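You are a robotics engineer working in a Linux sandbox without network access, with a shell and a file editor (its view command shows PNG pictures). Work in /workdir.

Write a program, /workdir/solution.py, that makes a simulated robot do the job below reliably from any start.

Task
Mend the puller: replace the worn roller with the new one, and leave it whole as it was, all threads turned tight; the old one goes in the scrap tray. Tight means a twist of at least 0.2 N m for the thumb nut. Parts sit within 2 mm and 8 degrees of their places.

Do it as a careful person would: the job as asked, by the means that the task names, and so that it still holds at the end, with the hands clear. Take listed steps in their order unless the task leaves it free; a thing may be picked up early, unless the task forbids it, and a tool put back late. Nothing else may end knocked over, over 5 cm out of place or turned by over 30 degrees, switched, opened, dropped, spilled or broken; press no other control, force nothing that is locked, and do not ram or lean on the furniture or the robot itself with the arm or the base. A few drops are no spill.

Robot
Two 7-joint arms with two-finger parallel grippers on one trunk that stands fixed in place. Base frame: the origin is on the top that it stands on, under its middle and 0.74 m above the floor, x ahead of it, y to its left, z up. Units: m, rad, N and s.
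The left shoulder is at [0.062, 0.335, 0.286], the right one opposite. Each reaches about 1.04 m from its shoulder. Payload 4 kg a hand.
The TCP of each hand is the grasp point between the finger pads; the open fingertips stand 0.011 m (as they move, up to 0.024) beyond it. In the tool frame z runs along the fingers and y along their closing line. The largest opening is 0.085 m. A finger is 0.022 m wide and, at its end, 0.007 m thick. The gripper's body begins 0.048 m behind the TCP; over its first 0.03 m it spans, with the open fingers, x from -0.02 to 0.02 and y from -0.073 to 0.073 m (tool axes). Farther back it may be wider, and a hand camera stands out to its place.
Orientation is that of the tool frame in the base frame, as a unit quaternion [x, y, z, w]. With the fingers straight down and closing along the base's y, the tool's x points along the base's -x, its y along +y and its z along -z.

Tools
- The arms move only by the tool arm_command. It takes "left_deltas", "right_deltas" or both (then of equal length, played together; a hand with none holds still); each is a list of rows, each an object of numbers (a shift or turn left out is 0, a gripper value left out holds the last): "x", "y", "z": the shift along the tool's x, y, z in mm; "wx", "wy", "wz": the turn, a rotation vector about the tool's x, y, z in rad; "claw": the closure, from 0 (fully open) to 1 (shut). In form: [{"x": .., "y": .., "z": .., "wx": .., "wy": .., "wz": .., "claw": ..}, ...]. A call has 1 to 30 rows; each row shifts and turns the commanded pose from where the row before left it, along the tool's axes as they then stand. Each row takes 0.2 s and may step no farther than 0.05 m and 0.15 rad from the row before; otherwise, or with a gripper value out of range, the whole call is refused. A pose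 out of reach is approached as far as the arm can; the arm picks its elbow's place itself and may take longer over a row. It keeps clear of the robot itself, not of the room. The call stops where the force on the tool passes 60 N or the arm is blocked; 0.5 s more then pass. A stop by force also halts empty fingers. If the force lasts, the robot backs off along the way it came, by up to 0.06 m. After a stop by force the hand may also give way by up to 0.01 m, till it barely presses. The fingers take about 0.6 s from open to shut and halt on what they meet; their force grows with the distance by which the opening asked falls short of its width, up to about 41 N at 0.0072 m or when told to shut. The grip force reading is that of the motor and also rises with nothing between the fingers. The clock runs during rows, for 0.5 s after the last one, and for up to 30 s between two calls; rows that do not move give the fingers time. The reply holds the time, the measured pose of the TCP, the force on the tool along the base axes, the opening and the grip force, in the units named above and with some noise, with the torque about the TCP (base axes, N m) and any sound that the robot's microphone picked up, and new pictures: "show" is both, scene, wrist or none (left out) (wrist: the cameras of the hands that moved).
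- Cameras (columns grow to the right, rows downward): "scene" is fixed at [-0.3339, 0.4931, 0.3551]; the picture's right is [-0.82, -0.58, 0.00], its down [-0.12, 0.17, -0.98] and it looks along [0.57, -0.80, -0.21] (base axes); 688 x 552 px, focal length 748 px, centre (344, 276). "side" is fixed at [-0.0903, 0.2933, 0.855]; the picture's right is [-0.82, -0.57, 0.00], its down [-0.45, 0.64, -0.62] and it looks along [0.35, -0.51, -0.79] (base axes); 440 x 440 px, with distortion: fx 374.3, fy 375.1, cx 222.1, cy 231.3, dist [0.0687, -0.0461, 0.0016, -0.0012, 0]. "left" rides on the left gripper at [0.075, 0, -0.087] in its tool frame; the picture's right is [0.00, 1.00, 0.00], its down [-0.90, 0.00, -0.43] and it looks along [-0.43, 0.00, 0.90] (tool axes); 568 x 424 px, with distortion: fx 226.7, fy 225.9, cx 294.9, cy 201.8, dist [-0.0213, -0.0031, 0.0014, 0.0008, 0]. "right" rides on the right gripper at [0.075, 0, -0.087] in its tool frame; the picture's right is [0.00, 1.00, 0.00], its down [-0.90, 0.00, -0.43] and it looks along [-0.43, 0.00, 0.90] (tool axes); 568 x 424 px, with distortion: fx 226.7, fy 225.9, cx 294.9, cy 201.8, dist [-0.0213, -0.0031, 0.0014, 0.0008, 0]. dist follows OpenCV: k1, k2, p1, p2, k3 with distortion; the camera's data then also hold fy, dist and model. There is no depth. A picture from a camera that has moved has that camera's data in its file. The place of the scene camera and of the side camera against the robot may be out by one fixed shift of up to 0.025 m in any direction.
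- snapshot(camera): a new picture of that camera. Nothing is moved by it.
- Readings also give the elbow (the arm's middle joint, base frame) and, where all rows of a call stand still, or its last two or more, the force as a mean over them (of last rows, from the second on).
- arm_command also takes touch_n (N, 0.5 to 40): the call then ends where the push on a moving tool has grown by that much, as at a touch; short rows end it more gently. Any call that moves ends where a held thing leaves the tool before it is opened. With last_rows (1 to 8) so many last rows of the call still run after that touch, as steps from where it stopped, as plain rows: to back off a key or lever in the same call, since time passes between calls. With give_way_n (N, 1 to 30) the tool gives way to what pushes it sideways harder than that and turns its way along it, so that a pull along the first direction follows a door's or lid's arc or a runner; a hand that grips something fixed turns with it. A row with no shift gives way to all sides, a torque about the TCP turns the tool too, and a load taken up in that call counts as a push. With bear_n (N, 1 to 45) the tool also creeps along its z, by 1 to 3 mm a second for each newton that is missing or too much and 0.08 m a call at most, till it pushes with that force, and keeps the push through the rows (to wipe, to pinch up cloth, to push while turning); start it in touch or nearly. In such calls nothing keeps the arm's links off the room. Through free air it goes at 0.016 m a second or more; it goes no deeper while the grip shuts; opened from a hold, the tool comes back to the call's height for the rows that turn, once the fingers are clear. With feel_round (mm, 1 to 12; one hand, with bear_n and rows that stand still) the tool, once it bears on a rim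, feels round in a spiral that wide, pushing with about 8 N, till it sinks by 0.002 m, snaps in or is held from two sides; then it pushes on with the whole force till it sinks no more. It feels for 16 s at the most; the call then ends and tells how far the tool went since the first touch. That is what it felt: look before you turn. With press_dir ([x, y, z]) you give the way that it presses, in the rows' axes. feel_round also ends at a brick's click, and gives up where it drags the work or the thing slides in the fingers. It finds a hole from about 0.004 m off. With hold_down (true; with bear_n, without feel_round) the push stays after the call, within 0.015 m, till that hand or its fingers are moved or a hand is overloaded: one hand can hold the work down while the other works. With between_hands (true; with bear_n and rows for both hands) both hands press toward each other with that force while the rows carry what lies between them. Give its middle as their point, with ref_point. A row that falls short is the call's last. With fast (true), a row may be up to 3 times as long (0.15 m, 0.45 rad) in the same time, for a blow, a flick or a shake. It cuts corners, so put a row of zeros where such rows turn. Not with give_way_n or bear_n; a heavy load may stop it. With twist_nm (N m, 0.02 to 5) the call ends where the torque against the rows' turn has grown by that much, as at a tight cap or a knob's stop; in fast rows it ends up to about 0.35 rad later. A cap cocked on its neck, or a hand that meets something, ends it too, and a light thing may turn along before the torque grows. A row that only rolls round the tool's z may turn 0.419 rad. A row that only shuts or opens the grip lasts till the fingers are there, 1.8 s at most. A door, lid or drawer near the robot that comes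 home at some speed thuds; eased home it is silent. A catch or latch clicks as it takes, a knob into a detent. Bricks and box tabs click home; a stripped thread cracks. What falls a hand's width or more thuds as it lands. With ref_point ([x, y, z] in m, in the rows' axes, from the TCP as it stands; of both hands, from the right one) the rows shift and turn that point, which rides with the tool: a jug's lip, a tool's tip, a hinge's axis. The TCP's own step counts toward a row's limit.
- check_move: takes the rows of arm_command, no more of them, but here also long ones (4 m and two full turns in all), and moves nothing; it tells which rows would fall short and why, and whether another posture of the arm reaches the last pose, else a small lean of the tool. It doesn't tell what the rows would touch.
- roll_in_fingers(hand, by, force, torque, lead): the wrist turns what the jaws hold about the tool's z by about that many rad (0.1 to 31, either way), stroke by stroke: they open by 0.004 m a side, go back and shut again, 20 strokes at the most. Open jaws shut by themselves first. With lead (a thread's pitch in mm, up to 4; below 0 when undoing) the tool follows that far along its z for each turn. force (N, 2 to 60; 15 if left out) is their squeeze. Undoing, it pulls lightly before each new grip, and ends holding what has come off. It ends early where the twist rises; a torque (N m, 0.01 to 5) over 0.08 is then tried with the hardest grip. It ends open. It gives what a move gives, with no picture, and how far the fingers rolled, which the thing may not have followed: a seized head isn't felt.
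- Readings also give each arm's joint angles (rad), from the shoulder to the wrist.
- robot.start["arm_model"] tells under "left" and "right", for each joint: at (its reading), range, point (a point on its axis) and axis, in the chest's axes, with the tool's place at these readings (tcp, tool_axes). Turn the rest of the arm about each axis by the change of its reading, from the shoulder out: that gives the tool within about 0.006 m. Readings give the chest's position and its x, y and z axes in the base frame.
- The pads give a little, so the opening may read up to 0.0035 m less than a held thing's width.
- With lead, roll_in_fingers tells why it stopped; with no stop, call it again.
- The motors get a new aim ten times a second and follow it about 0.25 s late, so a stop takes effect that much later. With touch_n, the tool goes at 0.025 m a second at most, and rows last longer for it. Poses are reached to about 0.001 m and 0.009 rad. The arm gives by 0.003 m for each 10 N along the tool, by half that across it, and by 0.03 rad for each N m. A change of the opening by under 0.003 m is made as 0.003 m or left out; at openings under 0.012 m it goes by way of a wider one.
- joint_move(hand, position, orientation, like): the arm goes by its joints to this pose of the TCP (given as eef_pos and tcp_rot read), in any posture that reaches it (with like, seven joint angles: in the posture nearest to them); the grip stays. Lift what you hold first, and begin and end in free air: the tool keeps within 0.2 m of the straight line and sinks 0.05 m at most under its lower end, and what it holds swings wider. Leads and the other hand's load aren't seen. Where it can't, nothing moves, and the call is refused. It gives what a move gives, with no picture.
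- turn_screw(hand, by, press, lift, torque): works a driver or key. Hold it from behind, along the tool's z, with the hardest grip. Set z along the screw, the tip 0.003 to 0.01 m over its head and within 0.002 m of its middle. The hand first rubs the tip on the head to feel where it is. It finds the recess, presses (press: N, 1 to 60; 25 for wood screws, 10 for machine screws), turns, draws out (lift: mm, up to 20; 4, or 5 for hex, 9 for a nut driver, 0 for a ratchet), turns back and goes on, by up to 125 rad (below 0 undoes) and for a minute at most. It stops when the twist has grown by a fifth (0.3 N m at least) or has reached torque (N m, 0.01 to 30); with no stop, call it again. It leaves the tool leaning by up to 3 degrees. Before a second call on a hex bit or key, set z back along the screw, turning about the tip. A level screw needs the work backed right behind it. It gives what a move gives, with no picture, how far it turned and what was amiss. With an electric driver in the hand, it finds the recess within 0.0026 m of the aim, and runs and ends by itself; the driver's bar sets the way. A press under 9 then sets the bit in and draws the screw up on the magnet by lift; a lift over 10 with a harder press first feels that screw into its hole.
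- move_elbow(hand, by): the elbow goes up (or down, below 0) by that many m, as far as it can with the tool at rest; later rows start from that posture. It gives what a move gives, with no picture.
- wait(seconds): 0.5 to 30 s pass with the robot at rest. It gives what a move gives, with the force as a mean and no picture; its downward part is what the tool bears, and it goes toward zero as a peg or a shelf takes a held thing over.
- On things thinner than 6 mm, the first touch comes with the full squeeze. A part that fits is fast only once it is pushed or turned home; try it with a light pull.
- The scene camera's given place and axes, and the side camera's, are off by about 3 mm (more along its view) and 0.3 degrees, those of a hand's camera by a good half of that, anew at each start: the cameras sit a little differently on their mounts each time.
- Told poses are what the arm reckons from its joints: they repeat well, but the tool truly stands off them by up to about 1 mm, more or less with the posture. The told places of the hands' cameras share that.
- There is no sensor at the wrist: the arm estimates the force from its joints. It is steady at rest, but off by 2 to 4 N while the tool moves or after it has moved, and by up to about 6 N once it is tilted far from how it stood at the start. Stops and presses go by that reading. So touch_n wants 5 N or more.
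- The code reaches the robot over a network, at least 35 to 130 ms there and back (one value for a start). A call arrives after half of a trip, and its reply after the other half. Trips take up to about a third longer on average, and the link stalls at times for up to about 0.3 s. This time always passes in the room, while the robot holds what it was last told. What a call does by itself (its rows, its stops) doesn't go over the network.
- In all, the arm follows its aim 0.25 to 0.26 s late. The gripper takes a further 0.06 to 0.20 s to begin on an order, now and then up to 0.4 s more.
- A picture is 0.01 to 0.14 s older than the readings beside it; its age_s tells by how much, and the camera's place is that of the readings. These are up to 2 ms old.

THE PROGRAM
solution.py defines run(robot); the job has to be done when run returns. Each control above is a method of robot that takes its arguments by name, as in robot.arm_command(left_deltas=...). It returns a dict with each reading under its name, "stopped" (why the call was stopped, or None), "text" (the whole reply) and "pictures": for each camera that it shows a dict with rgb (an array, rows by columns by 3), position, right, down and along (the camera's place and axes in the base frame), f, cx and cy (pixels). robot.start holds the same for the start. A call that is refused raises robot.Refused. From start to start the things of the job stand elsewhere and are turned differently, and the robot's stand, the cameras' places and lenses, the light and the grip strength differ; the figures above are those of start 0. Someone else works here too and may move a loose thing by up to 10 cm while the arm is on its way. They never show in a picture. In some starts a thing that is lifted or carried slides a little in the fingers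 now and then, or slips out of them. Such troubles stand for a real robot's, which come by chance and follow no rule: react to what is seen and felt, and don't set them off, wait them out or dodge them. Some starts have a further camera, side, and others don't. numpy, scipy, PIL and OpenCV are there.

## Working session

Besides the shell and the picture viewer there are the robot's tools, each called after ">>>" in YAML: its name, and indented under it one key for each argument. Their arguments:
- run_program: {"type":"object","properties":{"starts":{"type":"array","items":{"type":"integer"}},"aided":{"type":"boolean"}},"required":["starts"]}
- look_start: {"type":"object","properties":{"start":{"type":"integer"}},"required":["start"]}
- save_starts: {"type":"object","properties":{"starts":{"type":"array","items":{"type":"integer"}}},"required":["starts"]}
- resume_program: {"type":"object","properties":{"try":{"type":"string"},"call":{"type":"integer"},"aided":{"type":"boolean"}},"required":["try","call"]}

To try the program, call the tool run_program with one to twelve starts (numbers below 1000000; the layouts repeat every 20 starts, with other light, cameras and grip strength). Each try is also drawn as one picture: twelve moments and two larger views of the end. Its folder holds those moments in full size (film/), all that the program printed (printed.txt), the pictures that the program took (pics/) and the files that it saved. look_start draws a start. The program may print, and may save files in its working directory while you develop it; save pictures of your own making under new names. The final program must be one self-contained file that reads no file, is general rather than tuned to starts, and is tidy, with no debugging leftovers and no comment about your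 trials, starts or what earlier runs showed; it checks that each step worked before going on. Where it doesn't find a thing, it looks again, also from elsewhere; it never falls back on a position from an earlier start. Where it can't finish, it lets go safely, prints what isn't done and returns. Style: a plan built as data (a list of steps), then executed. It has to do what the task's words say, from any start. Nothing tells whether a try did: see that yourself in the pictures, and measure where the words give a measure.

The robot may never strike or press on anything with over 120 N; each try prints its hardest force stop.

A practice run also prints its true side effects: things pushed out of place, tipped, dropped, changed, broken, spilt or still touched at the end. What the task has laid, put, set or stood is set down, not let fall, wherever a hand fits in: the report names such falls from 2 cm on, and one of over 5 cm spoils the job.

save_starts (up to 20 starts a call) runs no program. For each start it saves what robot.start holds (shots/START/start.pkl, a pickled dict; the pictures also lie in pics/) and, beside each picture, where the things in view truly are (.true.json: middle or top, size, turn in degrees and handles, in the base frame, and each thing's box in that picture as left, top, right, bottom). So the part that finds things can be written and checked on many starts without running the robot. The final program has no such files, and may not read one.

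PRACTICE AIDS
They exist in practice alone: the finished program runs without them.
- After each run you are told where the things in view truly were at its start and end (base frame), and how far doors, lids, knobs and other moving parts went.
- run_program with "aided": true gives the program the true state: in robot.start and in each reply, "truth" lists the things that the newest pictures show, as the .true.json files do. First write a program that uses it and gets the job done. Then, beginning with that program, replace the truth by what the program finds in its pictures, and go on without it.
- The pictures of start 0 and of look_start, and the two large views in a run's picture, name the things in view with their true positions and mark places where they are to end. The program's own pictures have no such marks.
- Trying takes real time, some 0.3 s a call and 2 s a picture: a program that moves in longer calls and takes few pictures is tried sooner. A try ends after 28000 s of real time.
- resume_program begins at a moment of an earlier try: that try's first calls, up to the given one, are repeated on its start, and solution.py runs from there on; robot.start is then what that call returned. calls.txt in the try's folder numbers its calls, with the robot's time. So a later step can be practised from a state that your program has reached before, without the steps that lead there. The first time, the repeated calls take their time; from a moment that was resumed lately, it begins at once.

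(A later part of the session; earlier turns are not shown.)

```bash
cd /workdir && cat src/d_job.py
```

```text
# ---------------------------------------------------------------- the job

SURVEY_SPOTS = [(0.30, -0.20), (0.24, -0.02), (0.24, 0.17)]
FURTHER_SPOTS = [(0.42, 0.05), (0.44, -0.16), (0.36, -0.36), (0.14, 0.04), (0.14, -0.10)]
SEARCH_STEPS = [(0, 0, 0.22), (0, -0.17, 0.24), (0, 0.17, 0.24), (-0.1, 0, 0.2), (0.1, 0, 0.2)]
SURVEY_HEIGHT, CLEAR_HEIGHT, HOVER = 0.33, 0.14, 0.055
STRAY = 0.35        # how far a lost thing may have got
SLACK = 0.014       # the fingers open this much wider than a part
HOME_YAW = -np.pi / 2
READY, ASIDE = np.array([0.30, -0.20, 0.38, HOME_YAW, 0]), np.array([0.40, 0.45, 0.42, 0.9, 0])
YAWS = HOME_YAW + np.radians(np.arange(-240, 136, 15))
LEANS = np.radians(np.arange(-40, 41, 5))
SLIGHT_LEAN = 0.2   # with no more than this the hand has room to put a part on
TURN_UP = np.radians([45, -35])     # going from one of these leans to the other turns a fallen part up
NUDGES = [(0, 0), (0.001, 0), (-0.001, 0), (0, 0.001), (0, -0.001)]
TIGHT = 0.25        # N m; more than is asked, as the wrist's reading is rough


@dataclass
class Hold:
    """How a part sits in the hand: its origin and its axes in the tool's frame, and how to set it down."""
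    name: str
    origin: np.ndarray
    axes: np.ndarray
    turn: float             # the hand's yaw less the part's heading
    lean: float
    fallen: bool = False
    early: float = 0.0      # how far above the table it was last stopped

    @property
    def hull(self):
        return self.origin + KINDS[self.name].hull @ self.axes.T

    def place(self, pose, floor=0.0):
        middle = pose[:3] + tool_axes(pose) @ self.hull.mean(0)
        top = np.array([*middle[:2], floor + KINDS[self.name].height])
        return Place(top, pose[3] - self.turn, LYING if self.fallen else 0.0)

    def poses(self, spots, floor, yaws, leans):
        """The poses that stand the part on floor with its middle over spots."""
        poses = np.stack(np.broadcast_arrays(spots[..., 0], spots[..., 1], floor, yaws, leans), -1).astype(float)
        hull = self.hull @ tool_axes(poses).swapaxes(-1, -2)
        poses[..., :2] -= hull[..., :2].mean(-2)
        poses[..., 2] -= hull[..., 2].min(-1)
        return poses


class Job:
    def __init__(self, robot):
        self.arm, self.idle_arm = Arm(robot, "right"), Arm(robot, "left")
        self.bench = Bench(self.arm.shoulder, self.idle_arm.shoulder)
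        self.places = self.bench.places
        self.mount = np.zeros(6)
        self.hold = None
        self.seated, self.parked = set(), set()
        self.reserved = {}
        self.blocked = []
        self.tried, self.failed = [], []    # the poses chosen in this attempt at a step, and in those before it

    # ---- the steps of the plan

    def make_room(self):
        """Put the left hand aside and unfold the right arm."""
        self.idle_arm.unfold(ASIDE)
        self.arm.unfold(READY)

    def survey(self):
        """Look over the table from above: find the puller, the new roller, the tray and the bare places."""
        views, found = [], {}
        wanted = {"gear cover": 0.075, "new roller": NEW_ROLLER.height, "scrap tray": TRAY.height}
        for number, spot in enumerate(SURVEY_SPOTS + FURTHER_SPOTS, 1):
            self.arm.move(np.array([*spot, SURVEY_HEIGHT, HOME_YAW, 0]))
            views.append(self.arm.view(self.mount))
            self.bench.bare |= views[-1].bare_table(self.bench.points)
            if number < len(SURVEY_SPOTS):
                continue
            area = self.bench.enclosed()
            for (name, top), view in product(wanted.items(), views):
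                seen = match(view, KINDS[name], np.array([0.27, -0.05, top]), 0.38,
                             lambda points: self.bench.at(area, points), headings_of(KINDS[name], 0.002), 0.002)
                found[name] = max(found.get(name, seen), seen, key=lambda result: result[0])
            views = []
            if min(score for score, _ in found.values()) > 0.4:
                break
        else:
            raise Trouble("not seen: " + ", ".join(name for name, (score, _) in found.items() if score <= 0.4))
        self.places.update({name: place for name, (_, place) in found.items()})
        cover = self.places["gear cover"]
        self.bench.puller = Place(cover.top * [1, 1, 0], cover.heading)

    def measure_puller(self):
        """Look at the puller with the hand turned three ways, which gives its place and the camera's mount."""
        bench, views, sightings = self.bench, [], []
        for turn, along, height in ((0, 0, 0.19), (0, -0.04, 0.125), (-1, 0, 0.125), (-2, 0.04, 0.125), (0, 0, 0.125)):
            pose = np.array([*bench.on_puller(0, along, height), self.puller_yaw() + turn * np.pi / 2, 0])
            if not views:
                self.arm.move(pose + UP * (SURVEY_HEIGHT - height))
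            self.arm.move(pose)
            views.append(self.arm.view(self.mount))
            headings = bench.puller.heading + np.radians(np.arange(-6, 6.1, 1.5))
            score, place = match(views[-1], COVER, bench.on_puller(0, 0, 0.075), 0.02, anywhere, headings, 0.001)
            sightings += [(*place.top[:2], place.heading)] if score > 0.3 else []
        if len(sightings) < 3:
            raise Trouble("the gear cover does not show from near")
        edges, start = whole_puller_edges(), np.mean(sightings, axis=0)

        def scene(numbers):
            return [(view.mounted(numbers[3:]), placed(edges, [*numbers[:2], 0], turned(numbers[2]))) for view in views]

        fits = [fit(scene, [*start + [0, 0, flip], *np.zeros(6)], [0.01, 0.01, 0.05] + [0.002] * 3 + [0.003] * 3,
                    (7, 5, 3, 2, 1.5, 1.5)) for flip in (0, np.pi)]
        numbers, share = max(fits, key=lambda result: result[1])
        if share < 0.6:
            raise Trouble("the puller does not look as it should")
        bench.puller, self.mount = Place(np.array([*numbers[:2], 0]), numbers[2]), numbers[3:]
        self.seated = set(PARTS) - {"new roller"}
        self.places.update({name: self.seat(name) for name in self.seated})
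        bench.map_strangers()

    def reserve_room(self, name):
        """Keep a place on the table free for a large part, before the small ones take up the room."""
        top = np.array([0, 0, fingertip(KINDS[name].width) - KINDS[name].depth])
        turn = self.puller_yaw() - self.bench.puller.heading
        hold = Hold(name, top, tool_axes([0, 0, 0, turn, 0]).T, turn, 0.0)
        self.reserved[name] = KINDS[name].block(hold.place(self.first_open(self.parking_poses(hold))), 0.004)

    def unscrew(self, name):
        """Turn a thumb nut off its thread, half a turn at a stroke, till a light pull lifts it."""
        if name not in self.seated:
            return
        arm, place = self.arm, self.places[name]
        self.reach_round(name, self.puller_yaw() - 0.75 * np.pi)
        for _ in range(30):
            rise = min(THREAD_PITCH / 2, self.resting_place(name).top[2] - place.top[2])
            arm.roll(np.pi, opening=0, after=rise)
            self.check_grip(name)
            place.top[2] += rise
            if rise < THREAD_PITCH / 2 and self.nut_is_free():
                self.take_hold(name)
                return
            arm.roll(-np.pi, opening=NUT.width + 0.01)
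        raise Trouble(f"the {name} does not come off")

    def take_off(self, name):
        """Stand a part on the table."""
        if name not in self.parked:
            self.fetch(name)
            self.set_aside()

    def scrap(self, name):
        """Set a part down in the middle of the scrap tray. One that lies in there out of reach may stay."""
        if not self.hold:
            self.look_for("scrap tray")
            try:
                self.grasp(name)
            except NoRoom:
                if self.in_tray(name):
                    return
                raise
        self.lift()
        for _ in range(4):
            tray = self.places["scrap tray"]
            yaws, leans = np.array(list(product(YAWS, LEANS))).T
            poses = self.hold.poses(tray.top, TRAY_FLOOR, yaws, leans)
            pose = self.first_open(self.ranked(poses, hand_balls(KINDS[name].width + SLACK)))
            self.travel(pose + UP * 0.09)
            if not self.locate(self.arm.view(self.mount), "scrap tray"):
                self.search("scrap tray")
            if np.linalg.norm(self.places["scrap tray"].top - tray.top) < 0.006:
                break
        else:
            raise Trouble("the scrap tray does not stay put")
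        self.travel(pose + UP * 0.03)
        self.set_down(pose, self.hold.place(pose, TRAY_FLOOR))

    def put_on(self, name):
        """Thread a part onto its shaft or studs and lower it onto its seat."""
        arm, kind, seat = self.arm, KINDS[name], self.resting_place(name)
        if self.hold:
            self.set_aside()
        self.fetch(name)
        entry = SHAFT_TOP if PARTS[name][1] in (WHEEL_SHAFT, ROLLER_SHAFT) else STUD_TOP
        for nudge in NUDGES:
            self.travel(self.over_seat(seat, entry + 0.008))
            self.check_hold()
            shift = np.array([*nudge, 0, 0, 0])
            self.carry(self.over_seat(seat, entry + 0.003) + shift, 0.004)
            arm.push(self.over_seat(seat, entry - 0.005) + shift, 0.002)
            self.check_grip(name)
            if arm.tcp[2] - arm.pose[2] < 0.0025:
                break
            arm.push(self.over_seat(seat, entry + 0.008) + shift, 0.004)
        else:
            raise Trouble(f"the {name} does not go on")
        pose = self.over_seat(seat, seat.top[2] - kind.height)
        if not kind.round:
            pose[:2] = self.middle_of_play()
        for _ in range(4):
            if self.lower(pose) < 0.0025:
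                break
            arm.feel_round()
        else:
            raise Trouble(f"the {name} does not go down to its seat")
        self.let_go(name, seat)
        self.seated.add(name)

    def screw_tight(self, name):
        """Run a thumb nut down its thread, half a turn at a stroke, and tighten it."""
        if name not in self.seated:
            self.put_on(name)
        arm, place, seat = self.arm, self.places[name], self.seat(name)
        self.reach_round(name, self.puller_yaw() + 0.25 * np.pi)
        engaged = place.top[2] < self.resting_place(name).top[2]
        for _ in range(30):
            start, to_go = arm.pose.copy(), place.top[2] - seat.top[2]
            press, fall, nearly = 0 if engaged else 0.002, min(THREAD_PITCH / 2, to_go), to_go < THREAD_PITCH
            resisted = arm.roll(-np.pi, opening=0, before=-press, after=press - fall, twist_nm=0.3 if nearly else 1)
            self.check_grip(name)
            engaged = engaged or not self.nut_is_free()
            place.top[2] -= fall * engaged
            if nearly and (resisted or to_go == fall) and self.tighten(start):
                self.let_go(name, seat)
                return
            arm.roll(start[3] - arm.pose[3], opening=NUT.width + 0.01)
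            if resisted or nearly or not engaged:
                arm.move(start - UP * fall * engaged)
        raise Trouble(f"the {name} does not get tight")

    def check_work(self):
        """See that the worn roller is still in the tray and that the puller looks whole."""
        self.look_for("scrap tray")
        self.look_for("worn roller")
        if not self.in_tray("worn roller"):
            self.scrap("worn roller")
        view, edges = self.look_at(self.bench.on_puller(0, 0, STUD_TOP), 0.055), whole_puller_edges()
        _, share = fit(lambda shift: [(view, placed(edges, self.bench.puller.top + shift, self.bench.puller.axes))],
                       np.zeros(3), [0.001] * 3)
        if share < 0.55:
            raise Trouble("the puller does not look whole")

    def withdraw(self):
        self.travel(np.array([*SURVEY_SPOTS[1], SURVEY_HEIGHT, HOME_YAW, 0]))

    # ---- when a step fails

    def back_off(self):
        """Get the hand clear of the work."""
        arm = self.arm
        self.tried, self.failed = [], self.failed + self.tried
        if not self.still_holds():
            arm.fingers(arm.opening + 0.01)
        if arm.pose[2] < CLEAR_HEIGHT:
            arm.push(arm.pose + UP * (CLEAR_HEIGHT - arm.pose[2]), 0.012)
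        self.still_holds()

    def still_holds(self):
        if self.hold and not self.grips(self.hold.name):
            self.lose(self.hold.name)
        return bool(self.hold)

    def lose(self, name):
        """Count a part as fallen somewhere below the hand; a fallen part is searched for before it is taken."""
        self.hold, self.places[name] = None, Place(self.arm.tcp * [1, 1, 0], tilt=LYING)
        self.seated.discard(name)
        self.parked.discard(name)

    def make_way(self, name, trouble):
        """Get at a part that is out of sight or reach: take off what is over the puller's base, or slide it clear."""
        over = [other for other in PARTS if other in self.seated and "roller" not in other]
        if over and (isinstance(trouble, NotSeen) or self.bench.floor(self.places[name].top, [name]) == BASE_TOP):
            trouble.detour = [("reserve_room", other) for other in over if not KINDS[other].round]
            trouble.detour += [("take_off", other) for other in [*over, name]]
            trouble.detour += [("put_on", other) for other in reversed(over) if "new roller" in self.seated]
        elif isinstance(trouble, NoRoom) and not (name == "worn roller" and self.in_tray(name)):
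            self.draw_clear(name)

    def give_up(self):
        """Put down what is in the hand, on the table or else right where it is, and leave the table."""
        for move in (self.set_aside, self.lower_and_open, self.withdraw):
            try:
                if self.hold or (move == self.withdraw and self.bench.gap is not None):
                    move()
            except Trouble as trouble:
                print(f"While letting go: {trouble}")

    def lower_and_open(self):
        self.arm.push(self.arm.pose - UP * self.foot_height(), 0.004, touch_n=8)
        self.hold = None
        self.back_off()

    # ---- the puller

    def seat(self, name):
        _, along, top = PARTS[name]
        return Place(self.bench.on_puller(0, along, top), self.bench.puller.heading)

    def resting_place(self, name):
        """Where a part comes to rest on the puller: on its seat, or for a nut on the start of the thread."""
        place = self.seat(name)
        place.top[2] += THREAD_LENGTH * (KINDS[name] is NUT)
        return place

    def puller_yaw(self):
        """The yaw at which the fingers close across the puller."""
        return HOME_YAW + wrapped(2 * self.bench.puller.heading) / 2

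    def wrong_way(self, name, turn):
        """Whether the wrist would have to turn right round to put on a plate that it holds at that turn."""
        return (np.cos(self.bench.puller.heading + turn - self.puller_yaw()) < 0) & (not KINDS[name].round)

    def over_seat(self, seat, floor):
< truncated lines 313-549 >
...one and self.arm.can_follow(way + [poses[0]]):
                self.tried.append(poses[0])
                return poses[0]
            poses = poses[~alike(poses, poses[0])]
        raise NoRoom("there is no room for the hand")

    # ---- taking and putting

    def grasps(self, name, yaws, leans, shares=1.0):
        """The poses that have the fingers round a part where it is, down to at most shares of its height."""
        kind, place = KINDS[name], self.places[name]
        depth = kind.tall(place.tilt) - 0.0015 - FINGER_WIDTH / 2 * abs(np.sin(leans))
        depth = np.minimum(depth, np.minimum(shares * kind.tall(place.tilt), 0.028 if place.tilt else kind.depth))
        poses = np.stack(np.broadcast_arrays(*place.top[:2], place.top[2] - depth / 2, yaws, leans), -1).astype(float)
        ahead = depth / 2 / np.cos(leans) - fingertip(kind.width)
        poses[..., :3] += tool_axes(poses)[..., 2] * np.asarray(ahead)[..., None]
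        return poses

    def turning_grasp(self, name, yaw, leans):
        """The pose round a fallen part at the first lean whose fingertips just clear the floor at both leans."""
        kind, place, tool = KINDS[name], self.places[name], tool_axes([0, 0, 0, yaw, leans[0]])
        hull = (kind.origin(place) + kind.hull @ place.axes.T) @ tool
        ups = np.column_stack([np.sin(leans), -np.cos(leans)])
        x, z = np.linalg.solve(ups, (hull[:, ::2] @ ups.T).min(0) + 0.0015 + FINGER_WIDTH / 2 * abs(ups[:, 0]))
        return np.array([*tool @ [x, hull[:, 1].mean(), z - fingertip(kind.width)], yaw, leans[0]])

    def reach_round(self, name, yaw):
        """Bring the open fingers round a part that is on the puller."""
        pose = self.grasps(name, yaw, 0.0)
        self.untwist()
        self.arm.fingers(KINDS[name].width + SLACK)
        self.travel(pose + UP * (0.105 + fingertip(KINDS[name].width) - pose[2]))
        self.descend(pose)

    def descend(self, pose):
        self.arm.move(pose, 0.01, touch_n=10)

    def fetch(self, name):
        """Have a part upright in a nearly upright hand, clear of the table and the puller."""
        for _ in range(6):
            if not self.hold:
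                self.grasp(name)
            self.lift()
            if abs(self.hold.lean) < SLIGHT_LEAN and not self.hold.fallen:
                return
            self.set_aside()
        raise Trouble(f"the {name} cannot be taken upright")

    def grasp(self, name):
        """Find a part and shut the fingers on it. Where that fails, make it easier for the next attempt."""
        try:
            if self.places[name].tilt:
                self.search(name)
            self.untwist()
            if name in self.seated and KINDS[name] is NUT:
                self.unscrew(name)
                return
            if name in self.seated:
                self.reach_round(name, self.puller_yaw())
            elif self.places[name].tilt:
                self.reach_round_fallen(name)
            else:
                self.reach_round_loose(name)
        except (NotSeen, NoRoom) as trouble:
            if name not in self.seated:
                self.make_way(name, trouble)
            raise
        self.arm.fingers(0)
        self.check_grip(name)
        self.take_hold(name)

    def draw_clear(self, name):
        """Put the shut fingers on top of a part that has no room round it, and slide it to where it has more."""
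        arm, bench, kind, place = self.arm, self.bench, KINDS[name], self.places[name]
        outline, blocks = kind.origin(place) + kind.hull @ place.axes.T, bench.blocks([name])
        underneath = (bench.beside(blocks, place.top) < 0) & (blocks[:, 6] < outline[:, 2].min() + 0.002)
        blocks = blocks[~underneath]
        poses = np.array([[*place.top[:2], place.top[2] + fingertip(0), yaw, 0] for yaw in YAWS])
        arm.fingers(0)
        pose = self.first_open(self.ranked(poses, hand_balls(0), [name]))

        def margin(shift):
            points, way = outline + shift[:3], np.linspace(pose, pose + shift, 6)
            if not arm.reaches(way).all() or bench.room(way, hand_balls(0), [name]).min() < 0:
                return -np.inf
            return min(0.035, bench.beside(blocks, points).min(), bench.at(bench.gap, points).min())

        shifts = [way * np.array([np.cos(angle), np.sin(angle), 0, 0, 0])
                  for angle, way in product(np.arange(16) * np.pi / 8, (0.025, 0.05))]
        shift = max(shifts, key=lambda shift: margin(shift) + margin(shift / 2))
        if margin(shift) > -np.inf:
            self.travel(pose + UP * HOVER)
            if arm.push(pose - UP * 0.004, 0.004, touch_n=6) and not arm.push(arm.pose - UP * 0.003):
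                arm.push(arm.pose + shift, 0.004, touch_n=20)
            self.lose(name)

    def lift(self):
        foot = self.foot_height()
        clear = STUD_TOP + 0.013 if foot > BASE_TOP / 2 else 0.03 if self.hold.fallen else 0.015
        if foot < clear:
            self.carry(self.arm.pose + UP * (clear - foot), 0.01)

    def reach_round_fallen(self, name):
        """Bring the open fingers round a fallen part: leaning so as to turn it up, or else just to move it."""
        kind, place = KINDS[name], self.places[name]
        yaws = YAWS if abs(np.sin(place.tilt)) < 0.4 else place.heading + np.pi * np.arange(-4, 3)
        turning = [self.turning_grasp(name, yaw, TURN_UP[::way]) for yaw, way in product(yaws, (1, -1))
                   if place.tilt == UPSIDE_DOWN or place.tilt == LYING
                   and (not kind.hub or way * np.cos(yaw - place.heading) > 0)]
        if abs(np.sin(place.tilt)) > 0.9:
            yaws = np.r_[yaws, yaws + np.pi / 2]
        yaws, leans, shares = np.array(list(product(yaws, LEANS[abs(LEANS) < 0.55], (1, 0.65)))).T
        poses = np.vstack([*turning, self.grasps(name, yaws, leans, shares)])
        costs = np.r_[np.zeros(len(turning)), 4 - 2 * shares]
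        self.arm.fingers(kind.width + SLACK)
        pose = self.first_open(self.ranked(poses, hand_balls(kind.width + SLACK), [name], costs))
        self.travel(pose + UP * HOVER)
        self.descend(pose)

    def reach_round_loose(self, name):
        """Bring the open fingers round a part that stands loose, watching it on the way down."""
        arm, kind = self.arm, KINDS[name]
        arm.fingers(kind.width + SLACK)
        for _ in range(5):
            place, just_over = self.places[name], UP * (kind.depth + 0.008)
            across = place.heading + np.pi * np.arange(-3.5, 3)
            poses = self.grasps(name, *np.array(list(product(YAWS if kind.round else across, LEANS))).T)
            costs = 0.2 * self.hiding(place.top, poses + just_over)
            costs += 3 * self.wrong_way(name, poses[:, 3] - place.heading)
            pose = self.first_open(self.ranked(poses, hand_balls(kind.width + SLACK), [name], costs))
            self.travel(pose + UP * HOVER)
            if self.stays_put(name):
                turn = 0 if kind.round else wrapped(2 * (self.places[name].heading - place.heading)) / 2
                pose = self.grasps(name, pose[3] + turn, pose[4])
                arm.move(pose + just_over)
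                if self.hiding(place.top, arm.pose) or self.stays_put(name):
                    self.descend(pose)
                    return
        raise Trouble(f"the {name} does not stay put")

    def stays_put(self, name):
        """Measure a part anew. Tells whether it is still just where it was."""
        before = self.places[name]
        if not self.locate(self.arm.view(self.mount), name):
            self.lose(name)
            raise Trouble(f"the {name} is not where it was")
        turn = 0 if KINDS[name].round else wrapped(2 * (self.places[name].heading - before.heading)) / 2
        return np.linalg.norm(self.places[name].top - before.top) < 0.003 and abs(turn) < 0.05

    def foot_height(self):
        return (self.arm.pose[:3] + self.hold.hull @ self.arm.axes.T)[:, 2].min()

    def take_hold(self, name):
        arm, kind, place = self.arm, KINDS[name], self.places.pop(name)
        yaw, lean = arm.pose[3], arm.pose[4] if abs(arm.pose[4]) > 0.03 else 0.0
        axes = tool_axes([0, 0, 0, yaw, lean]).T @ place.axes
        origin = (kind.origin(place) - arm.tcp) @ arm.axes
        origin[1] = axes[1, 2] * kind.height / 2
        if place.tilt and abs(lean) > 0.56:
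            lean = TURN_UP.sum() - lean
        self.hold = Hold(name, origin, axes, yaw - place.heading, lean, bool(place.tilt))
        self.seated.discard(name)
        self.parked.discard(name)

    def grips(self, name):
        """Whether the opening fits the part; one that lies on its side may be held by its ends."""
        kind, fallen = KINDS[name], self.hold.fallen if self.hold else self.places[name].tilt
        return any(abs(self.arm.opening - size) < 0.004 for size in (kind.width, kind.height if fallen else -1))

    def check_grip(self, name):
        if not self.grips(name):
            self.lose(name)
            raise Trouble(f"the {name} is not between the fingers")

    def check_hold(self):
        """See that the part still sits in the fingers as it was taken."""
        hold, kind, view = self.hold, KINDS[self.hold.name], self.arm.view(self.mount)
        edges = kind.edges_from((CAMERA_PLACE - hold.origin) @ hold.axes) if kind.smooth else kind.edges

        def scene(numbers):
            axes = Rotation.from_rotvec([0, *numbers[3:]]).as_matrix() @ hold.axes
            return [(view, placed(placed(edges, hold.origin + numbers[:3], axes), view.tcp, view.tool))]

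        doubt = [0.003, 0.0005, 0, 0, 0] if kind.round else [0.003, 0.0005, 0.0005, 0.05, 0.01]
        fits = [fit(scene, [slide, 0, 0, 0, 0], doubt, (5, 3, 2, 1.5), kind.blur) for slide in (0, 0.003, 0.006, 0.009)]
        numbers, share = max(fits, key=lambda result: result[1])
        if abs(numbers[0]) > 0.0015 or abs(numbers[3]) > 0.035 or share < 0.25:
            raise Trouble(f"the {hold.name} has slid in the fingers")

    def parking_poses(self, hold):
        """The poses that stand a held part on a bare place with room round it, the best ones first."""
        kind, bench = KINDS[hold.name], self.bench
        spots = bench.points[::3, ::3][bench.bare[::3, ::3] & (bench.gap[::3, ::3] > 0.04)]
        spots = spots[(np.linalg.norm(spots[:, :2] - self.arm.shoulder[:2], axis=1) < 0.67) & (spots[:, 0] > 0)]
        taken = [*bench.blocks(), *self.blocked, *(block for name, block in self.reserved.items() if name != hold.name)]
        if "new roller" in self.places:
            taken.append(NEW_ROLLER.block(self.places["new roller"], 0.012))
        clearance = np.minimum(bench.beside(np.array(taken), bench.points).min(-1), bench.gap + 0.008)
        choices = []
        for yaw in HOME_YAW + np.radians([0, -45, -90, 45] if kind.round else np.arange(-150, 91, 15)):
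            outline = spots[:, None] + kind.hull[kind.hull[:, 2] == 0] @ turned(yaw - hold.turn).T
            margin = bench.at(clearance, outline).min(-1)
            free = (margin > 0.009) & (bench.at(bench.bare, outline).mean(-1) > 0.7)
            costs = np.linalg.norm(spots - bench.on_puller(0.035, 0, 0), axis=1) + 2 * (margin < 0.018)
            choices.append(np.column_stack([hold.poses(spots[free], 0, yaw, hold.lean), costs[free]]))
        choices, balls = np.concatenate(choices), hand_balls(kind.width + SLACK)
        poses, costs = np.hsplit(choices[self.arm.reaches(choices[:, :5] * [1, 1, 1, 1, 0])], [5])
        handy_later = [self.arm.reaches(grasps) & (bench.room(grasps, balls) > 0.005)
                       for grasps in self.next_grasps(hold, poses)]
        return self.ranked(poses, balls, costs=costs[:, 0] + ~np.any(handy_later, axis=0))

    def next_grasps(self, hold, poses):
        """The grasps that are wanted next, once poses have set a part down: to turn it up, or to put it on."""
        x, y, z, yaws, _ = poses.T
        if hold.fallen:
            ways = [(0.025, yaws - hold.turn + flip, lean) for flip, lean in zip((0, np.pi), TURN_UP)]
        else:
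            ways = [(z, yaws + np.pi * self.wrong_way(hold.name, hold.turn), 0)]
        return [np.stack(np.broadcast_arrays(x, y, z, handy(yaws), lean), -1) for z, yaws, lean in ways]

    def set_aside(self):
        """Stand the held part on the table."""
        pose = self.first_open(self.parking_poses(self.hold), rise=0.035)
        self.travel(pose + UP * 0.035)
        self.reserved.pop(self.hold.name, None)
        self.set_down(pose, self.hold.place(pose))

    def lower(self, pose):
        """Lower the held part till it touches. Tells how far the hand is left above the pose."""
        self.arm.push(pose - UP * 0.001, 0.004, touch_n=10)
        self.check_grip(self.hold.name)
        return self.arm.tcp[2] - pose[2]

    def set_down(self, pose, place):
        """Lower the held part till it stands, let go of it and see that it is in its place.

        A part that is stopped early meets something, unless it is stopped just as early in another place.
        """
        hold, early = self.hold, self.lower(pose)
        if early > 0.006 and abs(early - hold.early) > 0.003:
            hold.early = early
            self.blocked.append(KINDS[hold.name].block(place))
            raise Trouble(f"something is in the way of the {hold.name}")
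        self.let_go(hold.name, place)
        if hold.fallen:
            return
        if not self.locate(self.arm.view(self.mount), hold.name):
            self.lose(hold.name)
            raise Trouble(f"the {hold.name} does not stand where it was put")
        self.parked.add(hold.name)

    def let_go(self, name, place):
        self.hold, self.places[name] = None, place
        self.arm.fingers(KINDS[name].width + SLACK)
        self.arm.rise(HOVER)


def handy(yaw):
    """The same yaw within the turn that the wrist can make."""
    return YAWS.mean() + wrapped(yaw - YAWS.mean())


def alike(poses, pose):
    return np.linalg.norm((poses - pose) * [1, 1, 0.3, 0.06, 0.2], axis=1) < 0.025


def anywhere(points):
    return True


def headings_of(kind, step):
    """The headings to try in a search with pixels of that size."""
    return [0.0] if kind.round else np.arange(-np.pi / 2, np.pi / 2, 2 * step / kind.radius)


def run(robot):
    job, steps, failures, all_failures = Job(robot), list(PLAN), 0, 0
    while steps and failures < ATTEMPTS and all_failures < ALL_ATTEMPTS:
        action, *things = steps[0]
        try:
            getattr(job, action)(*things)
            steps, failures, job.tried, job.failed = steps[1:], 0, [], []
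        except Trouble as trouble:
            print(f"{action}: {trouble}")
            steps, failures, all_failures = [*trouble.detour, *steps], failures + 1, all_failures + 1
            job.back_off()
    if steps:
        job.give_up()
        print("Not done:", "; ".join(" ".join(step) for step in steps))
    else:
        print("The puller is mended and the worn roller is in the scrap tray.")
```

```bash
cd /workdir && sed -n 310,552p src/d_job.py
```

```text
        return (np.cos(self.bench.puller.heading + turn - self.puller_yaw()) < 0) & (not KINDS[name].round)

    def over_seat(self, seat, floor):
        """The pose that has the held part over its seat with its foot at the height of floor."""
        yaw = self.puller_yaw()
        if not KINDS[self.hold.name].round:
            yaw = handy(seat.heading + self.hold.turn)
        return self.hold.poses(seat.top, floor, yaw, self.hold.lean)

    def middle_of_play(self):
        """Feel how far a plate shifts each way on the thin ends of the studs, and go to the middle of that."""
        arm, pose = self.arm, self.arm.pose.copy()
        for axis in (0, 1):
            ends = []
            for shift in (0.002, -0.002):
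                arm.push(pose + shift * np.eye(5)[axis], 0.002)
                ends.append(arm.tcp[axis])
            pose[axis] = np.mean(ends)
        arm.push(pose, 0.002)
        return pose[:2]

    def nut_is_free(self):
        """Pull lightly at the nut in the fingers: it follows only if it is off its thread."""
        arm, pose, height = self.arm, self.arm.pose.copy(), self.arm.tcp[2]
        arm.push(pose + UP * 0.0035, 0.002)
        followed = arm.tcp[2] - height
        arm.push(pose, 0.002)
        return followed > 0.0022

    def tighten(self, start):
        """Grip the nut anew and turn on slowly till the fingers slip. Tells whether the twist showed it tight."""
        arm = self.arm
        arm.roll(start[3] - arm.pose[3], opening=NUT.width + 0.01)
        arm.move(start)
        twists = []
        for number in range(13):
            arm.roll(-0.08, opening=0 if number == 4 else None, rate=0.05)
            twists.append(arm.twist)
        arm.roll(-0.5, rate=0.05)
        free, gripped = np.mean(twists[1:4]), np.array(twists[4:-1])
        return (gripped[1:] + gripped[:-1]).max() / 2 - free > TIGHT

    # ---- finding things

    def locate(self, view, name):
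        """Measure a thing near where it is thought to be. Tells whether it is there."""
        kind, place = KINDS[name], self.places[name]
        headings = [0.0] if kind.round else place.heading + np.radians(np.arange(-9, 9.1, 1.5))
        # Straight edges still match when a thing is shifted along them, so such a thing is sought more widely.
        score, seen = match(view, kind, place.top, 0.012 if kind.round else kind.radius, anywhere, headings, 0.001)
        if score < 0.35 or np.linalg.norm(seen.top - place.top) > 0.018:
            return False

        def scene(numbers):
            return [(view, placed(kind.edges, [*numbers[:2], place.top[2]], turned(numbers[2])))]

        fits = [fit(scene, [*seen.top[:2], seen.heading + flip], [0.003, 0.003, 0 if kind.round else 0.05],
                    blur=kind.blur) for flip in ((0,) if kind.round else (0, np.pi))]
        (x, y, heading), share = max(fits, key=lambda result: result[1])
        if share < 0.3:
            return False
        self.places[name] = Place(np.array([x, y, place.top[2]]), heading)
        return True

    def hiding(self, spot, poses):
        """How much something stands between a spot and the camera at each pose, from 0 (not at all) to 1.5."""
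        eyes = poses[..., :3] + tool_axes(poses) @ CAMERA_PLACE
        return 60 * (0.015 - self.bench.clearance(np.linspace(spot, eyes, 9)[2:]).min(0)).clip(0, 0.025)

    def look_at(self, spot, distance, yaws=YAWS):
        """A view of a spot from above, with the fingertips and all else beside the line of sight."""
        further, yaws, leans = np.array(list(product((0, 0.035, 0.07), yaws, LEANS))).T
        poses = np.stack(np.broadcast_arrays(*spot, yaws, leans), -1)
        axes = tool_axes(poses)
        poses[:, :3] -= 0.025 * axes[..., 0] + (distance + further[:, None]) * axes[..., 2]
        costs = 5 * further + self.hiding(spot, poses)
        self.travel(self.first_open(self.ranked(poses, self.balls() + [0, 0, 0, 0.008], costs=costs, rise=0), rise=0))
        return self.arm.view(self.mount)

    def look_for(self, name):
        if self.places[name].tilt or not self.locate(self.look_at(self.places[name].top, 0.11), name):
            self.search(name)

    def in_tray(self, name):
        return self.bench.beside(np.array([TRAY.block(self.places["scrap tray"])]), self.places[name].top)[0] < -0.01

    def search(self, name):
        """Look for a thing that is not where it was: there, round about, and then all over the table."""
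        if name in PARTS and self.fell_onto_seat(name):
            return
        last, examined = self.places[name].top * [1, 1, 0], []
        for x, y, height in [*last + SEARCH_STEPS, *((*spot, SURVEY_HEIGHT) for spot in SURVEY_SPOTS + FURTHER_SPOTS)]:
            spot = np.array([x, y, 0])
            try:
                points = self.sightings(self.look_at(spot, height), name, spot, 0.25)[:3]
                for point in sorted(points, key=lambda point: np.linalg.norm((point.top - last)[:2]) > 0.015):
                    if all(np.linalg.norm(point.top - other.top) > 0.015 for other in examined):
                        examined.append(point)
                        if self.examine(name, point):
                            return
            except Trouble:
                self.back_off()
        raise NotSeen(f"the {name} is nowhere to be seen")

    def fell_onto_seat(self, name):
        """Feel whether a part that was lost over its seat has fallen onto it."""
        lost, seat = self.places[name], self.resting_place(name)
        if np.linalg.norm((lost.top - seat.top)[:2]) > 0.02:
            return False
        self.places[name] = seat
        try:
            self.reach_round(name, self.puller_yaw())
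            self.arm.fingers(0)
            self.check_grip(name)
            self.seated.add(name)
        except Trouble:
            self.places[name] = lost
        self.back_off()
        return name in self.seated

    def sightings(self, view, name, around, span):
        """The places in a view that look like a thing and are not taken by another, best first.

        Flat and pale things are sought upright, by their edges; round ones by their colour, however they lie.
        """
        kind, bench, found = KINDS[name], self.bench, []
        others = {other: place for other, place in self.places.items() if other != name}
        rivals = [other for other in others
                  if KINDS[other].tint == kind.tint or KINDS[other].round and other not in self.seated]
        taken = np.array(bench.robot + [KINDS[other].block(others[other]) for other in rivals if KINDS[other].round])

        def allowed(points):
            in_sight = bench.from_strangers(np.linspace(points, view.eye, 6)[:4]).min(0) > 0
            near = np.linalg.norm(points - self.places[name].top, axis=-1) < STRAY
            return in_sight & near & (bench.beside(taken, points).min(-1) > 0)

        def floor(points):
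            return bench.floor(points, [name])

        if not kind.round or kind.tint == PALE:
            step, top = 0.0012 if kind.round else 0.002, around * [1, 1, 0] + [0, 0, kind.height]
            score, place = match(view, kind, top, span, allowed, headings_of(kind, step), step, floor)
            found += [place] if score > (0.55 if kind.round else 0.5) else []
        if kind.round:
            hidden = [others[other].top + KINDS[other].hull * 1.15 for other in rivals]
            found += [Place(point, tilt=LYING) for point in patches(view, kind, around, span, allowed, floor, hidden)
                      if kind.tint != PALE or floor(point) == BASE_TOP]
        return found

    def examine(self, name, sighting):
        """Look closely at a sighting of a thing, from two sides if it may have tumbled. Tells whether it is there."""
        kind, lost = KINDS[name], self.places[name]
        if not sighting.tilt:
            view = self.look_at(sighting.top, 0.11)
            self.places[name] = sighting
            if self.locate(view, name):
                return True
            self.places[name] = lost
            return False
        views = [self.look_at(sighting.top, 0.07)]
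        for seen in self.sightings(views[0], name, sighting.top, 0.025)[:1]:
            views.append(self.look_at(seen.top, 0.07, YAWS[np.cos(YAWS - self.arm.pose[3]) < 0.3]))
            self.places[name] = posture(views, kind, seen.top, lambda spot: self.bench.floor(spot, [name])) or lost
        return self.places[name] is not lost

    # ---- getting about

    def balls(self):
        """The hand as it is now, with what it holds."""
        balls = hand_balls(self.arm.opening)
        if self.hold:
            balls = np.vstack([balls, np.pad(self.hold.hull, ((0, 0), (0, 1)))])
        return balls

    def way_to(self, pose):
        """A free way to a pose: level and as low as may be, straight or else by way of an open spot.

        Where all ways are narrow it is the widest one, and where all are blocked None.
        """
        start, balls, widest, width = self.arm.pose, self.balls(), None, 0.005
        if np.linalg.norm((pose - start) * [1, 1, 0, 0.1, 0.3]) < 0.006:
            return [pose]
        hub, room_now = self.bench.on_puller(0.035, 0, 0)[:2], self.bench.room(start[None], balls)
        heights = np.arange(min(start[2], pose[2]), 0.36, 0.01)
        heights = sorted([start[2], pose[2], *heights], key=lambda z: abs(z - start[2]) + abs(z - pose[2]) - z / 99)
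        for height, spot in [*product(heights, (None, hub)), *product(heights[::4], SURVEY_SPOTS)]:
            between = [] if spot is None else [[*spot, height, *end[3:]] for end in (start, pose)]
            corners = np.array([start, *between, pose])
            corners[:, 2] = height
            poses = np.concatenate([np.linspace(a, b, int(np.linalg.norm((b - a) * [1, 1, 0, 0.1, 0.3]) / 0.008) + 2)
                                    for a, b in zip(corners, corners[1:])])
            if self.arm.reaches(poses[1:]).all():
                room = self.bench.room(poses, balls)
                wanted = np.clip(min(room[0], room[-1]) - 0.001, 0.004 + 0.008 * (height < 0.12), 0.012)
                gaining = room > room_now - 0.001 + 0.002 * np.arange(len(room))
                if ((room > wanted) | gaining & (height >= 0.12)).all():
                    return [*corners, pose]
                if height >= 0.12 and room.min() > width:
                    widest, width = [*corners, pose], room.min()
        return widest

    def travel(self, pose):
        way = self.way_to(pose)
        if way is None:
            raise NoRoom("there is no free way for the hand")
        for waypoint in way:
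            if abs(waypoint - self.arm.pose).max() > 0.0003:
                self.carry(waypoint)

    def untwist(self):
        """Bring the empty arm back to its usual posture if it has left it; failing that, it goes on as it is."""
        if self.arm.twisted:
            try:
                self.travel(READY)
                self.arm.unfold(READY)
            except Trouble:
                self.back_off()

    def carry(self, pose, step=0.04):
        self.arm.move(pose, step)
        if self.hold:
            self.check_grip(self.hold.name)

    def ranked(self, poses, balls, without=(), costs=0.0, rise=HOVER):
        """Those poses that are in reach and leave room for the hand: roomy, upright and untried ones first."""
        costs = costs + 0.05 * abs(poses[:, 3] - HOME_YAW) + abs(poses[:, 4]) + 0.3 * (poses[:, 4] != 0)
        costs = costs + 0.25 * sum(alike(poses, pose) for pose in self.failed)
        reached = self.arm.reaches(poses) & self.arm.reaches(poses + UP * rise)
        poses, costs = poses[reached], costs[reached]
        room = self.bench.room(poses, balls, without) if len(poses) else costs
        order = np.argsort(costs + 40 * (0.010 - room).clip(0) + 200 * (0.004 - room).clip(0))
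        return poses[order[room[order] > 0]]

    def first_open(self, poses, rise=HOVER):
        """The first of poses that the arm can get over and go down to."""
        for _ in range(15):
            if not len(poses):
                break
            way = self.way_to(poses[0] + UP * rise)
            if way is not None and self.arm.can_follow(way + [poses[0]]):
                self.tried.append(poses[0])
                return poses[0]
            poses = poses[~alike(poses, poses[0])]
```

```bash
cd /workdir && cat src/a_shapes.py; cat t_sag.py
```

```text
"""Mend the elastic puller: take it apart, swap the worn roller for the new one, build it up again.

The right arm does all the work and sees with its own camera. Lengths are in m, angles in rad.
"""
from dataclasses import dataclass
from itertools import product

import cv2
import numpy as np
from scipy import ndimage
from scipy.spatial.transform import Rotation

PLAN = [
    ("make_room",),
    ("survey",),
    ("measure_puller",),
    ("reserve_room", "gear cover"),
    ("reserve_room", "bearing plate"),
    ("unscrew", "right thumb nut"),
    ("take_off", "right thumb nut"),
    ("unscrew", "left thumb nut"),
    ("take_off", "left thumb nut"),
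    ("take_off", "gear cover"),
    ("take_off", "right spacer"),
    ("take_off", "left spacer"),
    ("take_off", "small gear"),
    ("take_off", "large gear"),
    ("take_off", "bearing plate"),
    ("scrap", "worn roller"),
    ("put_on", "new roller"),
    ("put_on", "bearing plate"),
    ("put_on", "large gear"),
    ("put_on", "small gear"),
    ("put_on", "left spacer"),
    ("put_on", "right spacer"),
    ("put_on", "gear cover"),
    ("put_on", "left thumb nut"),
    ("put_on", "right thumb nut"),
    ("screw_tight", "left thumb nut"),
    ("screw_tight", "right thumb nut"),
    ("check_work",),
    ("withdraw",),
]
ATTEMPTS, ALL_ATTEMPTS = 18, 80     # how often one step, and all steps together, may fail


class Trouble(Exception):
    """A step cannot go on as planned. detour holds the steps to take before it is tried again."""
    detour = ()


class NotSeen(Trouble):
    """A thing is nowhere to be seen."""


class NoRoom(Trouble):
    """The hand cannot get to a place."""


# ---------------------------------------------------------------- the things

SAMPLES = (np.arange(9) + 0.5) / 9
LYING, UPSIDE_DOWN = np.pi / 2, np.pi


def turned(angle):
    return Rotation.from_euler("z", angle).as_matrix()


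def wrapped(angle):
    return (angle + np.pi) % (2 * np.pi) - np.pi


def ring(radius, pieces, z=0.0, y=0.0):
    """A circular edge, as an array [piece, sample, point or outward normal, xyz]."""
    angle = (np.arange(pieces)[:, None] + SAMPLES) * 2 * np.pi / pieces
    normal = np.stack([np.cos(angle), np.sin(angle), 0 * angle], -1)
    return np.stack([normal * radius + [0, y, z], normal], -2)


def rectangle(half_x, half_y, z=0.0, x=0.0, corner=0.002):
    """The four edges of a rectangle without its corners, in the form that ring gives."""
    sides = []
    for normal in np.array([[1.0, 0, 0], [-1, 0, 0], [0, 1, 0], [0, -1, 0]]):
        out, half = (half_x, half_y - corner) if normal[0] else (half_y, half_x - corner)
        pieces = round(half / 0.004)
        along = ((np.arange(pieces)[:, None] + SAMPLES) / pieces * 2 - 1) * half
        points = normal * out + along[..., None] * np.cross([0, 0, 1], normal) + [x, 0, z]
        sides.append(np.stack([points, np.broadcast_to(normal, points.shape)], -2))
    return np.concatenate(sides)


def placed(edges, position, axes):
    moved = edges @ axes.T
    moved[..., 0, :] += position
    return moved


@dataclass
class Place:
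    """Where a thing is: the point over its middle at its greatest height, its heading, and its tilt about its y."""
    top: np.ndarray
    heading: float = 0.0
    tilt: float = 0.0

    @property
    def axes(self):
        return Rotation.from_euler("ZY", [self.heading, self.tilt]).as_matrix()

    @property
    def askew(self):
        return self.tilt not in (0, LYING, UPSIDE_DOWN)


@dataclass
class Kind:
    """What a thing looks like. Its own frame has its origin in the middle of its top face."""
    width: float
    length: float
    height: float
    depth: float        # how far the fingertips reach down its sides
    edges: np.ndarray   # the edges of its top face
    tint: tuple         # ranges of log(red / green), log(green / blue) and brightness
    blur: float = 0.3   # in pixels; teeth make a soft outline
    hub: tuple = None   # radius and height of a narrower foot
    waist: float = 0.0  # how deep it is worn round its middle

    @property
    def round(self):
        return self.width == self.length

    @property
    def smooth(self):
        return self.round and self.blur < 1

    @property
    def radius(self):
        return np.linalg.norm(self.edges[..., 0, :2], axis=-1).max()

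    @property
    def face(self):
        """Lines on its top face, between the outline and the bore."""
        if self.round:
            return np.concatenate([ring(share * self.width, 3) for share in (0.28, 0.35, 0.42)])
        return np.concatenate([rectangle(self.width / 2 - gap, self.length / 2 - gap) for gap in (0.003, 0.012)])

    @property
    def hull(self):
        """Points on its outline, at the top and at the foot."""
        outline = ring(self.width / 2, 16) if self.round else rectangle(self.width / 2, self.length / 2, corner=0)
        return np.concatenate([outline[:, 4, 0], outline[:, 4, 0] - [0, 0, self.height]])

    def tall(self, tilt):
        return self.height * abs(np.cos(tilt)) + self.width * abs(np.sin(tilt))

    def origin(self, place):
        return place.top - [0, 0, self.tall(place.tilt) / 2] + place.axes[:, 2] * self.height / 2

    def edges_from(self, eye):
        """The edges of a round part that show from a point in its own frame."""
        step = self.hub[1] - self.height if self.hub else -self.height
        cylinders, edges = [(self.radius, 0.0, step)], []
        if eye[2] > 0:
            edges.append(self.edges[np.linalg.norm(self.edges[:, 4, 0, :2], axis=1) < 0.7 * self.radius])
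        elif eye[2] < -self.height:
            edges.append(ring(BORE, 8, -self.height))
        if self.hub and eye[2] < step:
            cylinders.append((self.hub[0], step, -self.height))
        for radius, upper, lower in cylinders:
            for z, faces_eye in ((upper, upper == 0 and eye[2] > 0), (lower, eye[2] < lower)):
                rim = ring(radius, 16, z)
                edges.append(rim[faces_eye | (rim[:, 4, 1] @ eye > radius)])
            if np.hypot(*eye[:2]) > 2 * radius:
                for side in (-1, 1):
                    normal = turned(np.arctan2(eye[1], eye[0]) + side * np.arccos(radius / np.hypot(*eye[:2])))[:, 0]
                    pieces = round((upper - lower) / 0.004)
                    z = lower + (np.arange(pieces)[:, None] + SAMPLES) / pieces * (upper - lower)
                    worn = self.waist * np.sin(np.pi * z / self.height) ** 2
                    points = normal * (radius - worn[..., None]) + z[..., None] * [0, 0, 1]
                    edges.append(np.stack([points, np.broadcast_to(normal, points.shape)], -2))
        return np.concatenate(edges)

    def block(self, place, margin=0.0):
        """It as a block with rounded corners: x, y, heading, half sizes, corner radius, top."""
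        sizes = (0, 0, self.width / 2 + margin) if self.round else (self.width / 2, self.length / 2, margin)
        return (*place.top[:2], place.heading, *sizes, place.top[2])


GREEN = ((-2.0, -0.2), (0.1, 2.0), (25, 255))
ORANGE = ((0.35, 1.3), (0.3, 2.5), (50, 255))
RED = ((0.55, 3.0), (-0.7, 0.3), (20, 255))
BRASS = ((-0.15, 0.55), (0.1, 3.0), (20, 255))
BROWN = ((0.1, 0.6), (-0.05, 0.5), (15, 130))
BLACK = ((-0.3, 0.3), (-0.3, 0.3), (0, 85))
PALE = ((-0.15, 0.2), (-0.15, 0.3), (55, 255))

BORE = 0.0043
STUDS = (-0.060, 0.060)     # along the puller, from the middle of its cover
WHEEL_SHAFT, ROLLER_SHAFT = -0.017, 0.015
STUD_TOP, SHAFT_TOP, BASE_TOP = 0.0885, 0.0726, 0.014
THREAD_PITCH, THREAD_LENGTH = 0.00125, 0.0077
TRAY_FLOOR = 0.004

ROLLER_EDGES = np.concatenate([ring(0.018, 16), ring(0.008, 12), ring(BORE, 8)])
PLATE_EDGES = np.concatenate(
    [rectangle(0.022, 0.074)] + [ring(BORE, 6, y=y) for y in (*STUDS, WHEEL_SHAFT, ROLLER_SHAFT)])
NUT_EDGES = np.concatenate([ring(0.0135, 16, -0.0007), ring(0.0045, 8)])

NUT = Kind(0.026, 0.026, 0.015, 0.012, NUT_EDGES, BRASS, hub=(0.008, 0.0045))
SPACER = Kind(0.0155, 0.0155, 0.014, 0.011, np.concatenate([ring(0.0076, 12), ring(BORE, 8)]), BLACK)
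SMALL_GEAR = Kind(0.026, 0.026, 0.010, 0.008, np.concatenate([ring(0.0135, 10), ring(BORE, 8)]), BRASS, 1.3)
LARGE_GEAR = Kind(0.036, 0.036, 0.010, 0.008, np.concatenate([ring(0.0185, 10), ring(BORE, 8)]), PALE, 1.3)
COVER = Kind(0.044, 0.148, 0.008, 0.0065, PLATE_EDGES, GREEN)
BEARING_PLATE = Kind(0.044, 0.148, 0.008, 0.0065, PLATE_EDGES, PALE)
WORN_ROLLER = Kind(0.036, 0.036, 0.030, 0.018, ROLLER_EDGES, BROWN, waist=0.002)
NEW_ROLLER = Kind(0.036, 0.036, 0.030, 0.018, ROLLER_EDGES, ORANGE)
TRAY = Kind(0.090, 0.110, 0.028, 0.0, rectangle(0.045, 0.055, corner=0.008), RED)

# Each part's kind, and its seat: how far along the puller, and the height of its top.
PARTS = {
    "right thumb nut": (NUT, STUDS[0], 0.090),
    "left thumb nut": (NUT, STUDS[1], 0.090),
    "gear cover": (COVER, 0.0, 0.075),
    "right spacer": (SPACER, STUDS[0], 0.067),
    "left spacer": (SPACER, STUDS[1], 0.067),
    "small gear": (SMALL_GEAR, WHEEL_SHAFT, 0.063),
    "large gear": (LARGE_GEAR, ROLLER_SHAFT, 0.063),
    "bearing plate": (BEARING_PLATE, 0.0, 0.053),
    "worn roller": (WORN_ROLLER, ROLLER_SHAFT, 0.044),
    "new roller": (NEW_ROLLER, ROLLER_SHAFT, 0.044),
}
KINDS = {name: kind for name, (kind, _, _) in PARTS.items()} | {"scrap tray": TRAY}


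def whole_puller_edges():
    """The edges that show on the whole puller from above; its frame stands on the table under the cover."""
    cover = rectangle(0.022, 0.074, 0.075)
    base = rectangle(0.065, 0.080, BASE_TOP, x=0.035)[::2]
    edges = [cover[abs(cover[:, 4, 0, 0]) > 0.012], base[base[:, 4, 0, 0] > 0.035]]
    edges += [ring(BORE, 6, 0.075, y) for y in (WHEEL_SHAFT, ROLLER_SHAFT)]
    edges += [ring(0.0135, 12, 0.0893, y) for y in STUDS] + [ring(0.0032, 6, STUD_TOP, y) for y in STUDS]
    return np.concatenate(edges)


# The puller's fixed pieces and the tray as blocks: x, y, half sizes, top.
PULLER_BLOCKS = [(0.035, 0.0, 0.065, 0.080, BASE_TOP), (0.070, 0.015, 0.022, 0.022, 0.062),
                 (0.0, WHEEL_SHAFT, 0.013, 0.013, 0.044), (0.0, 0.0, 0.004, 0.021, SHAFT_TOP)]
PULLER_BLOCKS += [(0.0, y, 0.007, 0.007, STUD_TOP) for y in STUDS]
PULLER_BLOCKS += [(0.035, y, 0.013, 0.013, 0.008) for y in (-0.093, 0.093)]
TRAY_BLOCKS = [(0.0, 0.0, 0.045, 0.055, TRAY_FLOOR)] + [(x, 0.0, 0.002, 0.055, TRAY.height) for x in (-0.043, 0.043)]
TRAY_BLOCKS += [(0.0, y, 0.045, 0.002, TRAY.height) for y in (-0.053, 0.053)]


def pieces_as_blocks(pieces, place):
    return [(*(place.top + turned(place.heading) @ [x, y, 0])[:2], place.heading, half_x, half_y, 0, top)
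            for x, y, half_x, half_y, top in pieces]
import sys,glob,re,pickle,cv2,os,numpy as np,main as M
from multiprocessing import Pool
from scipy.spatial.transform import Rotation
np.set_printoptions(suppress=True,precision=1,linewidth=200)
def collect():
    out=[]
    for d in sorted(glob.glob('runs/02[2-6]_*')):
        log=pickle.load(open(d+'/log.pkl','rb'))['log']; mount=None; best=0; hold=None; step=''; seen=set()
        for l in open(d+'/notes.txt'):
            m=re.match(r'\[(\d+) t\d+\] +(.*)',l)
            if not m: continue
            n,x=int(m[1]),m[2]
            if x.startswith('STEP'): step=x
            h=re.match(r'hold ([a-z ]+) \[(.*?)\] lean (-?\d+)',x)
            if h: hold=(h[1],np.array(h[2].split(),float)/1000,np.radians(int(h[3])))
            f=re.match(r'fit ([\d.]+) \[(.*)\]',x)
            if f:
                v=np.array(f[2].split(),float)/1000
                if len(v)==9 and float(f[1])>best: best,mount=float(f[1]),v[3:]
                if len(v)==5 and n not in seen:
                    seen.add(n); r=log[n-1][2]; name=hold[0]; key={'new roller':'roller'}.get(name,name.replace('left ','').replace('right ',''))
                    p=np.array(r['right_eef_pos']); ts=sorted([t for t in r.get('truth') or [] if t['name']==key],key=lambda t:np.linalg.norm(np.array(t['centre'])-p))
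                    out.append(dict(run=d[5:],n=n,hold=hold,mount=mount,pic=r['pictures']['right'],tcp=p,truth=ts[0] if ts and np.linalg.norm(ts[0]['centre']-p)<0.05 else None))
    return out
def view(h): return M.View(dict(h['pic'],rgb=cv2.imdecode(h['pic']['rgb'],1)),h['tcp'],h['mount'])
def model(h):
    name,origin,lean=h['hold']; kind=M.KINDS[name]; v=view(h); axes=M.tool_axes([0,0,0,-np.pi/2,lean]).T
    edges=kind.edges_from((M.CAMERA_PLACE-origin)@axes) if kind.smooth else kind.edges
    def scene(numbers):
        a=Rotation.from_rotvec([0,*numbers[3:]]).as_matrix()@axes
        return [(v,M.placed(M.placed(edges,origin+numbers[:3],a),v.tcp,v.tool))]
    return kind,scene
def one(h):
    kind,scene=model(h)
    doubt=[0.003,0.0005,0,0,0] if kind.round else [0.003,0.0005,0.0005,0.05,0.01]
    a=max((M.fit(scene,[s,0,0,0,0],doubt,(5,3,2,1.5),kind.blur) for s in (0,0.003,0.006,0.009)),key=lambda r:r[1])
    doubt=[0.0005,0.0005,0.003,0,0] if kind.round else [0.001,0.0005,0.003,0.05,0.01]
    b=max((M.fit(scene,[0,0,s,0,0],doubt,(5,3,2,1.5),kind.blur) for s in (0,0.003,0.006,0.009)),key=lambda r:r[1])
    return a,b
if not os.path.exists('sag.pkl'): pickle.dump(collect(),open('sag.pkl','wb'))
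H=pickle.load(open('sag.pkl','rb'))
if __name__=='__main__':
    R=Pool(2).map(one,H); stats={}
    for h,(a,b) in zip(H,R):
        name,origin,lean=h['hold']; k=M.KINDS[name]; t=h['truth']; v=view(h)
        rel=t and ((np.array(t['centre'])-h['tcp'])@v.tool-origin-M.tool_axes([0,0,0,0,lean]).T@[0,0,-k.height/2])*1000
        odd=t and np.linalg.norm(rel)>2.3 or abs(a[0][0])>0.0015 or abs(b[0][2])>0.0015
        if odd: print(h['run'],h['n'],name,'true',rel,t and t['tilt'],'old',a[0]*1000,round(a[1],2),'new',b[0]*1000,round(b[1],2))
        else: stats.setdefault(name.replace('left ','').replace('right ',''),[]).append([a[0][2]*1000,b[0][2]*1000])
    for n,s in stats.items(): s=np.array(s); print(n,len(s),'old z',s[:,0].min().round(1),s[:,0].max().round(1),'new z',s[:,1].min().round(1),s[:,1].max().round(1),s[:,1].std().round(2))
```

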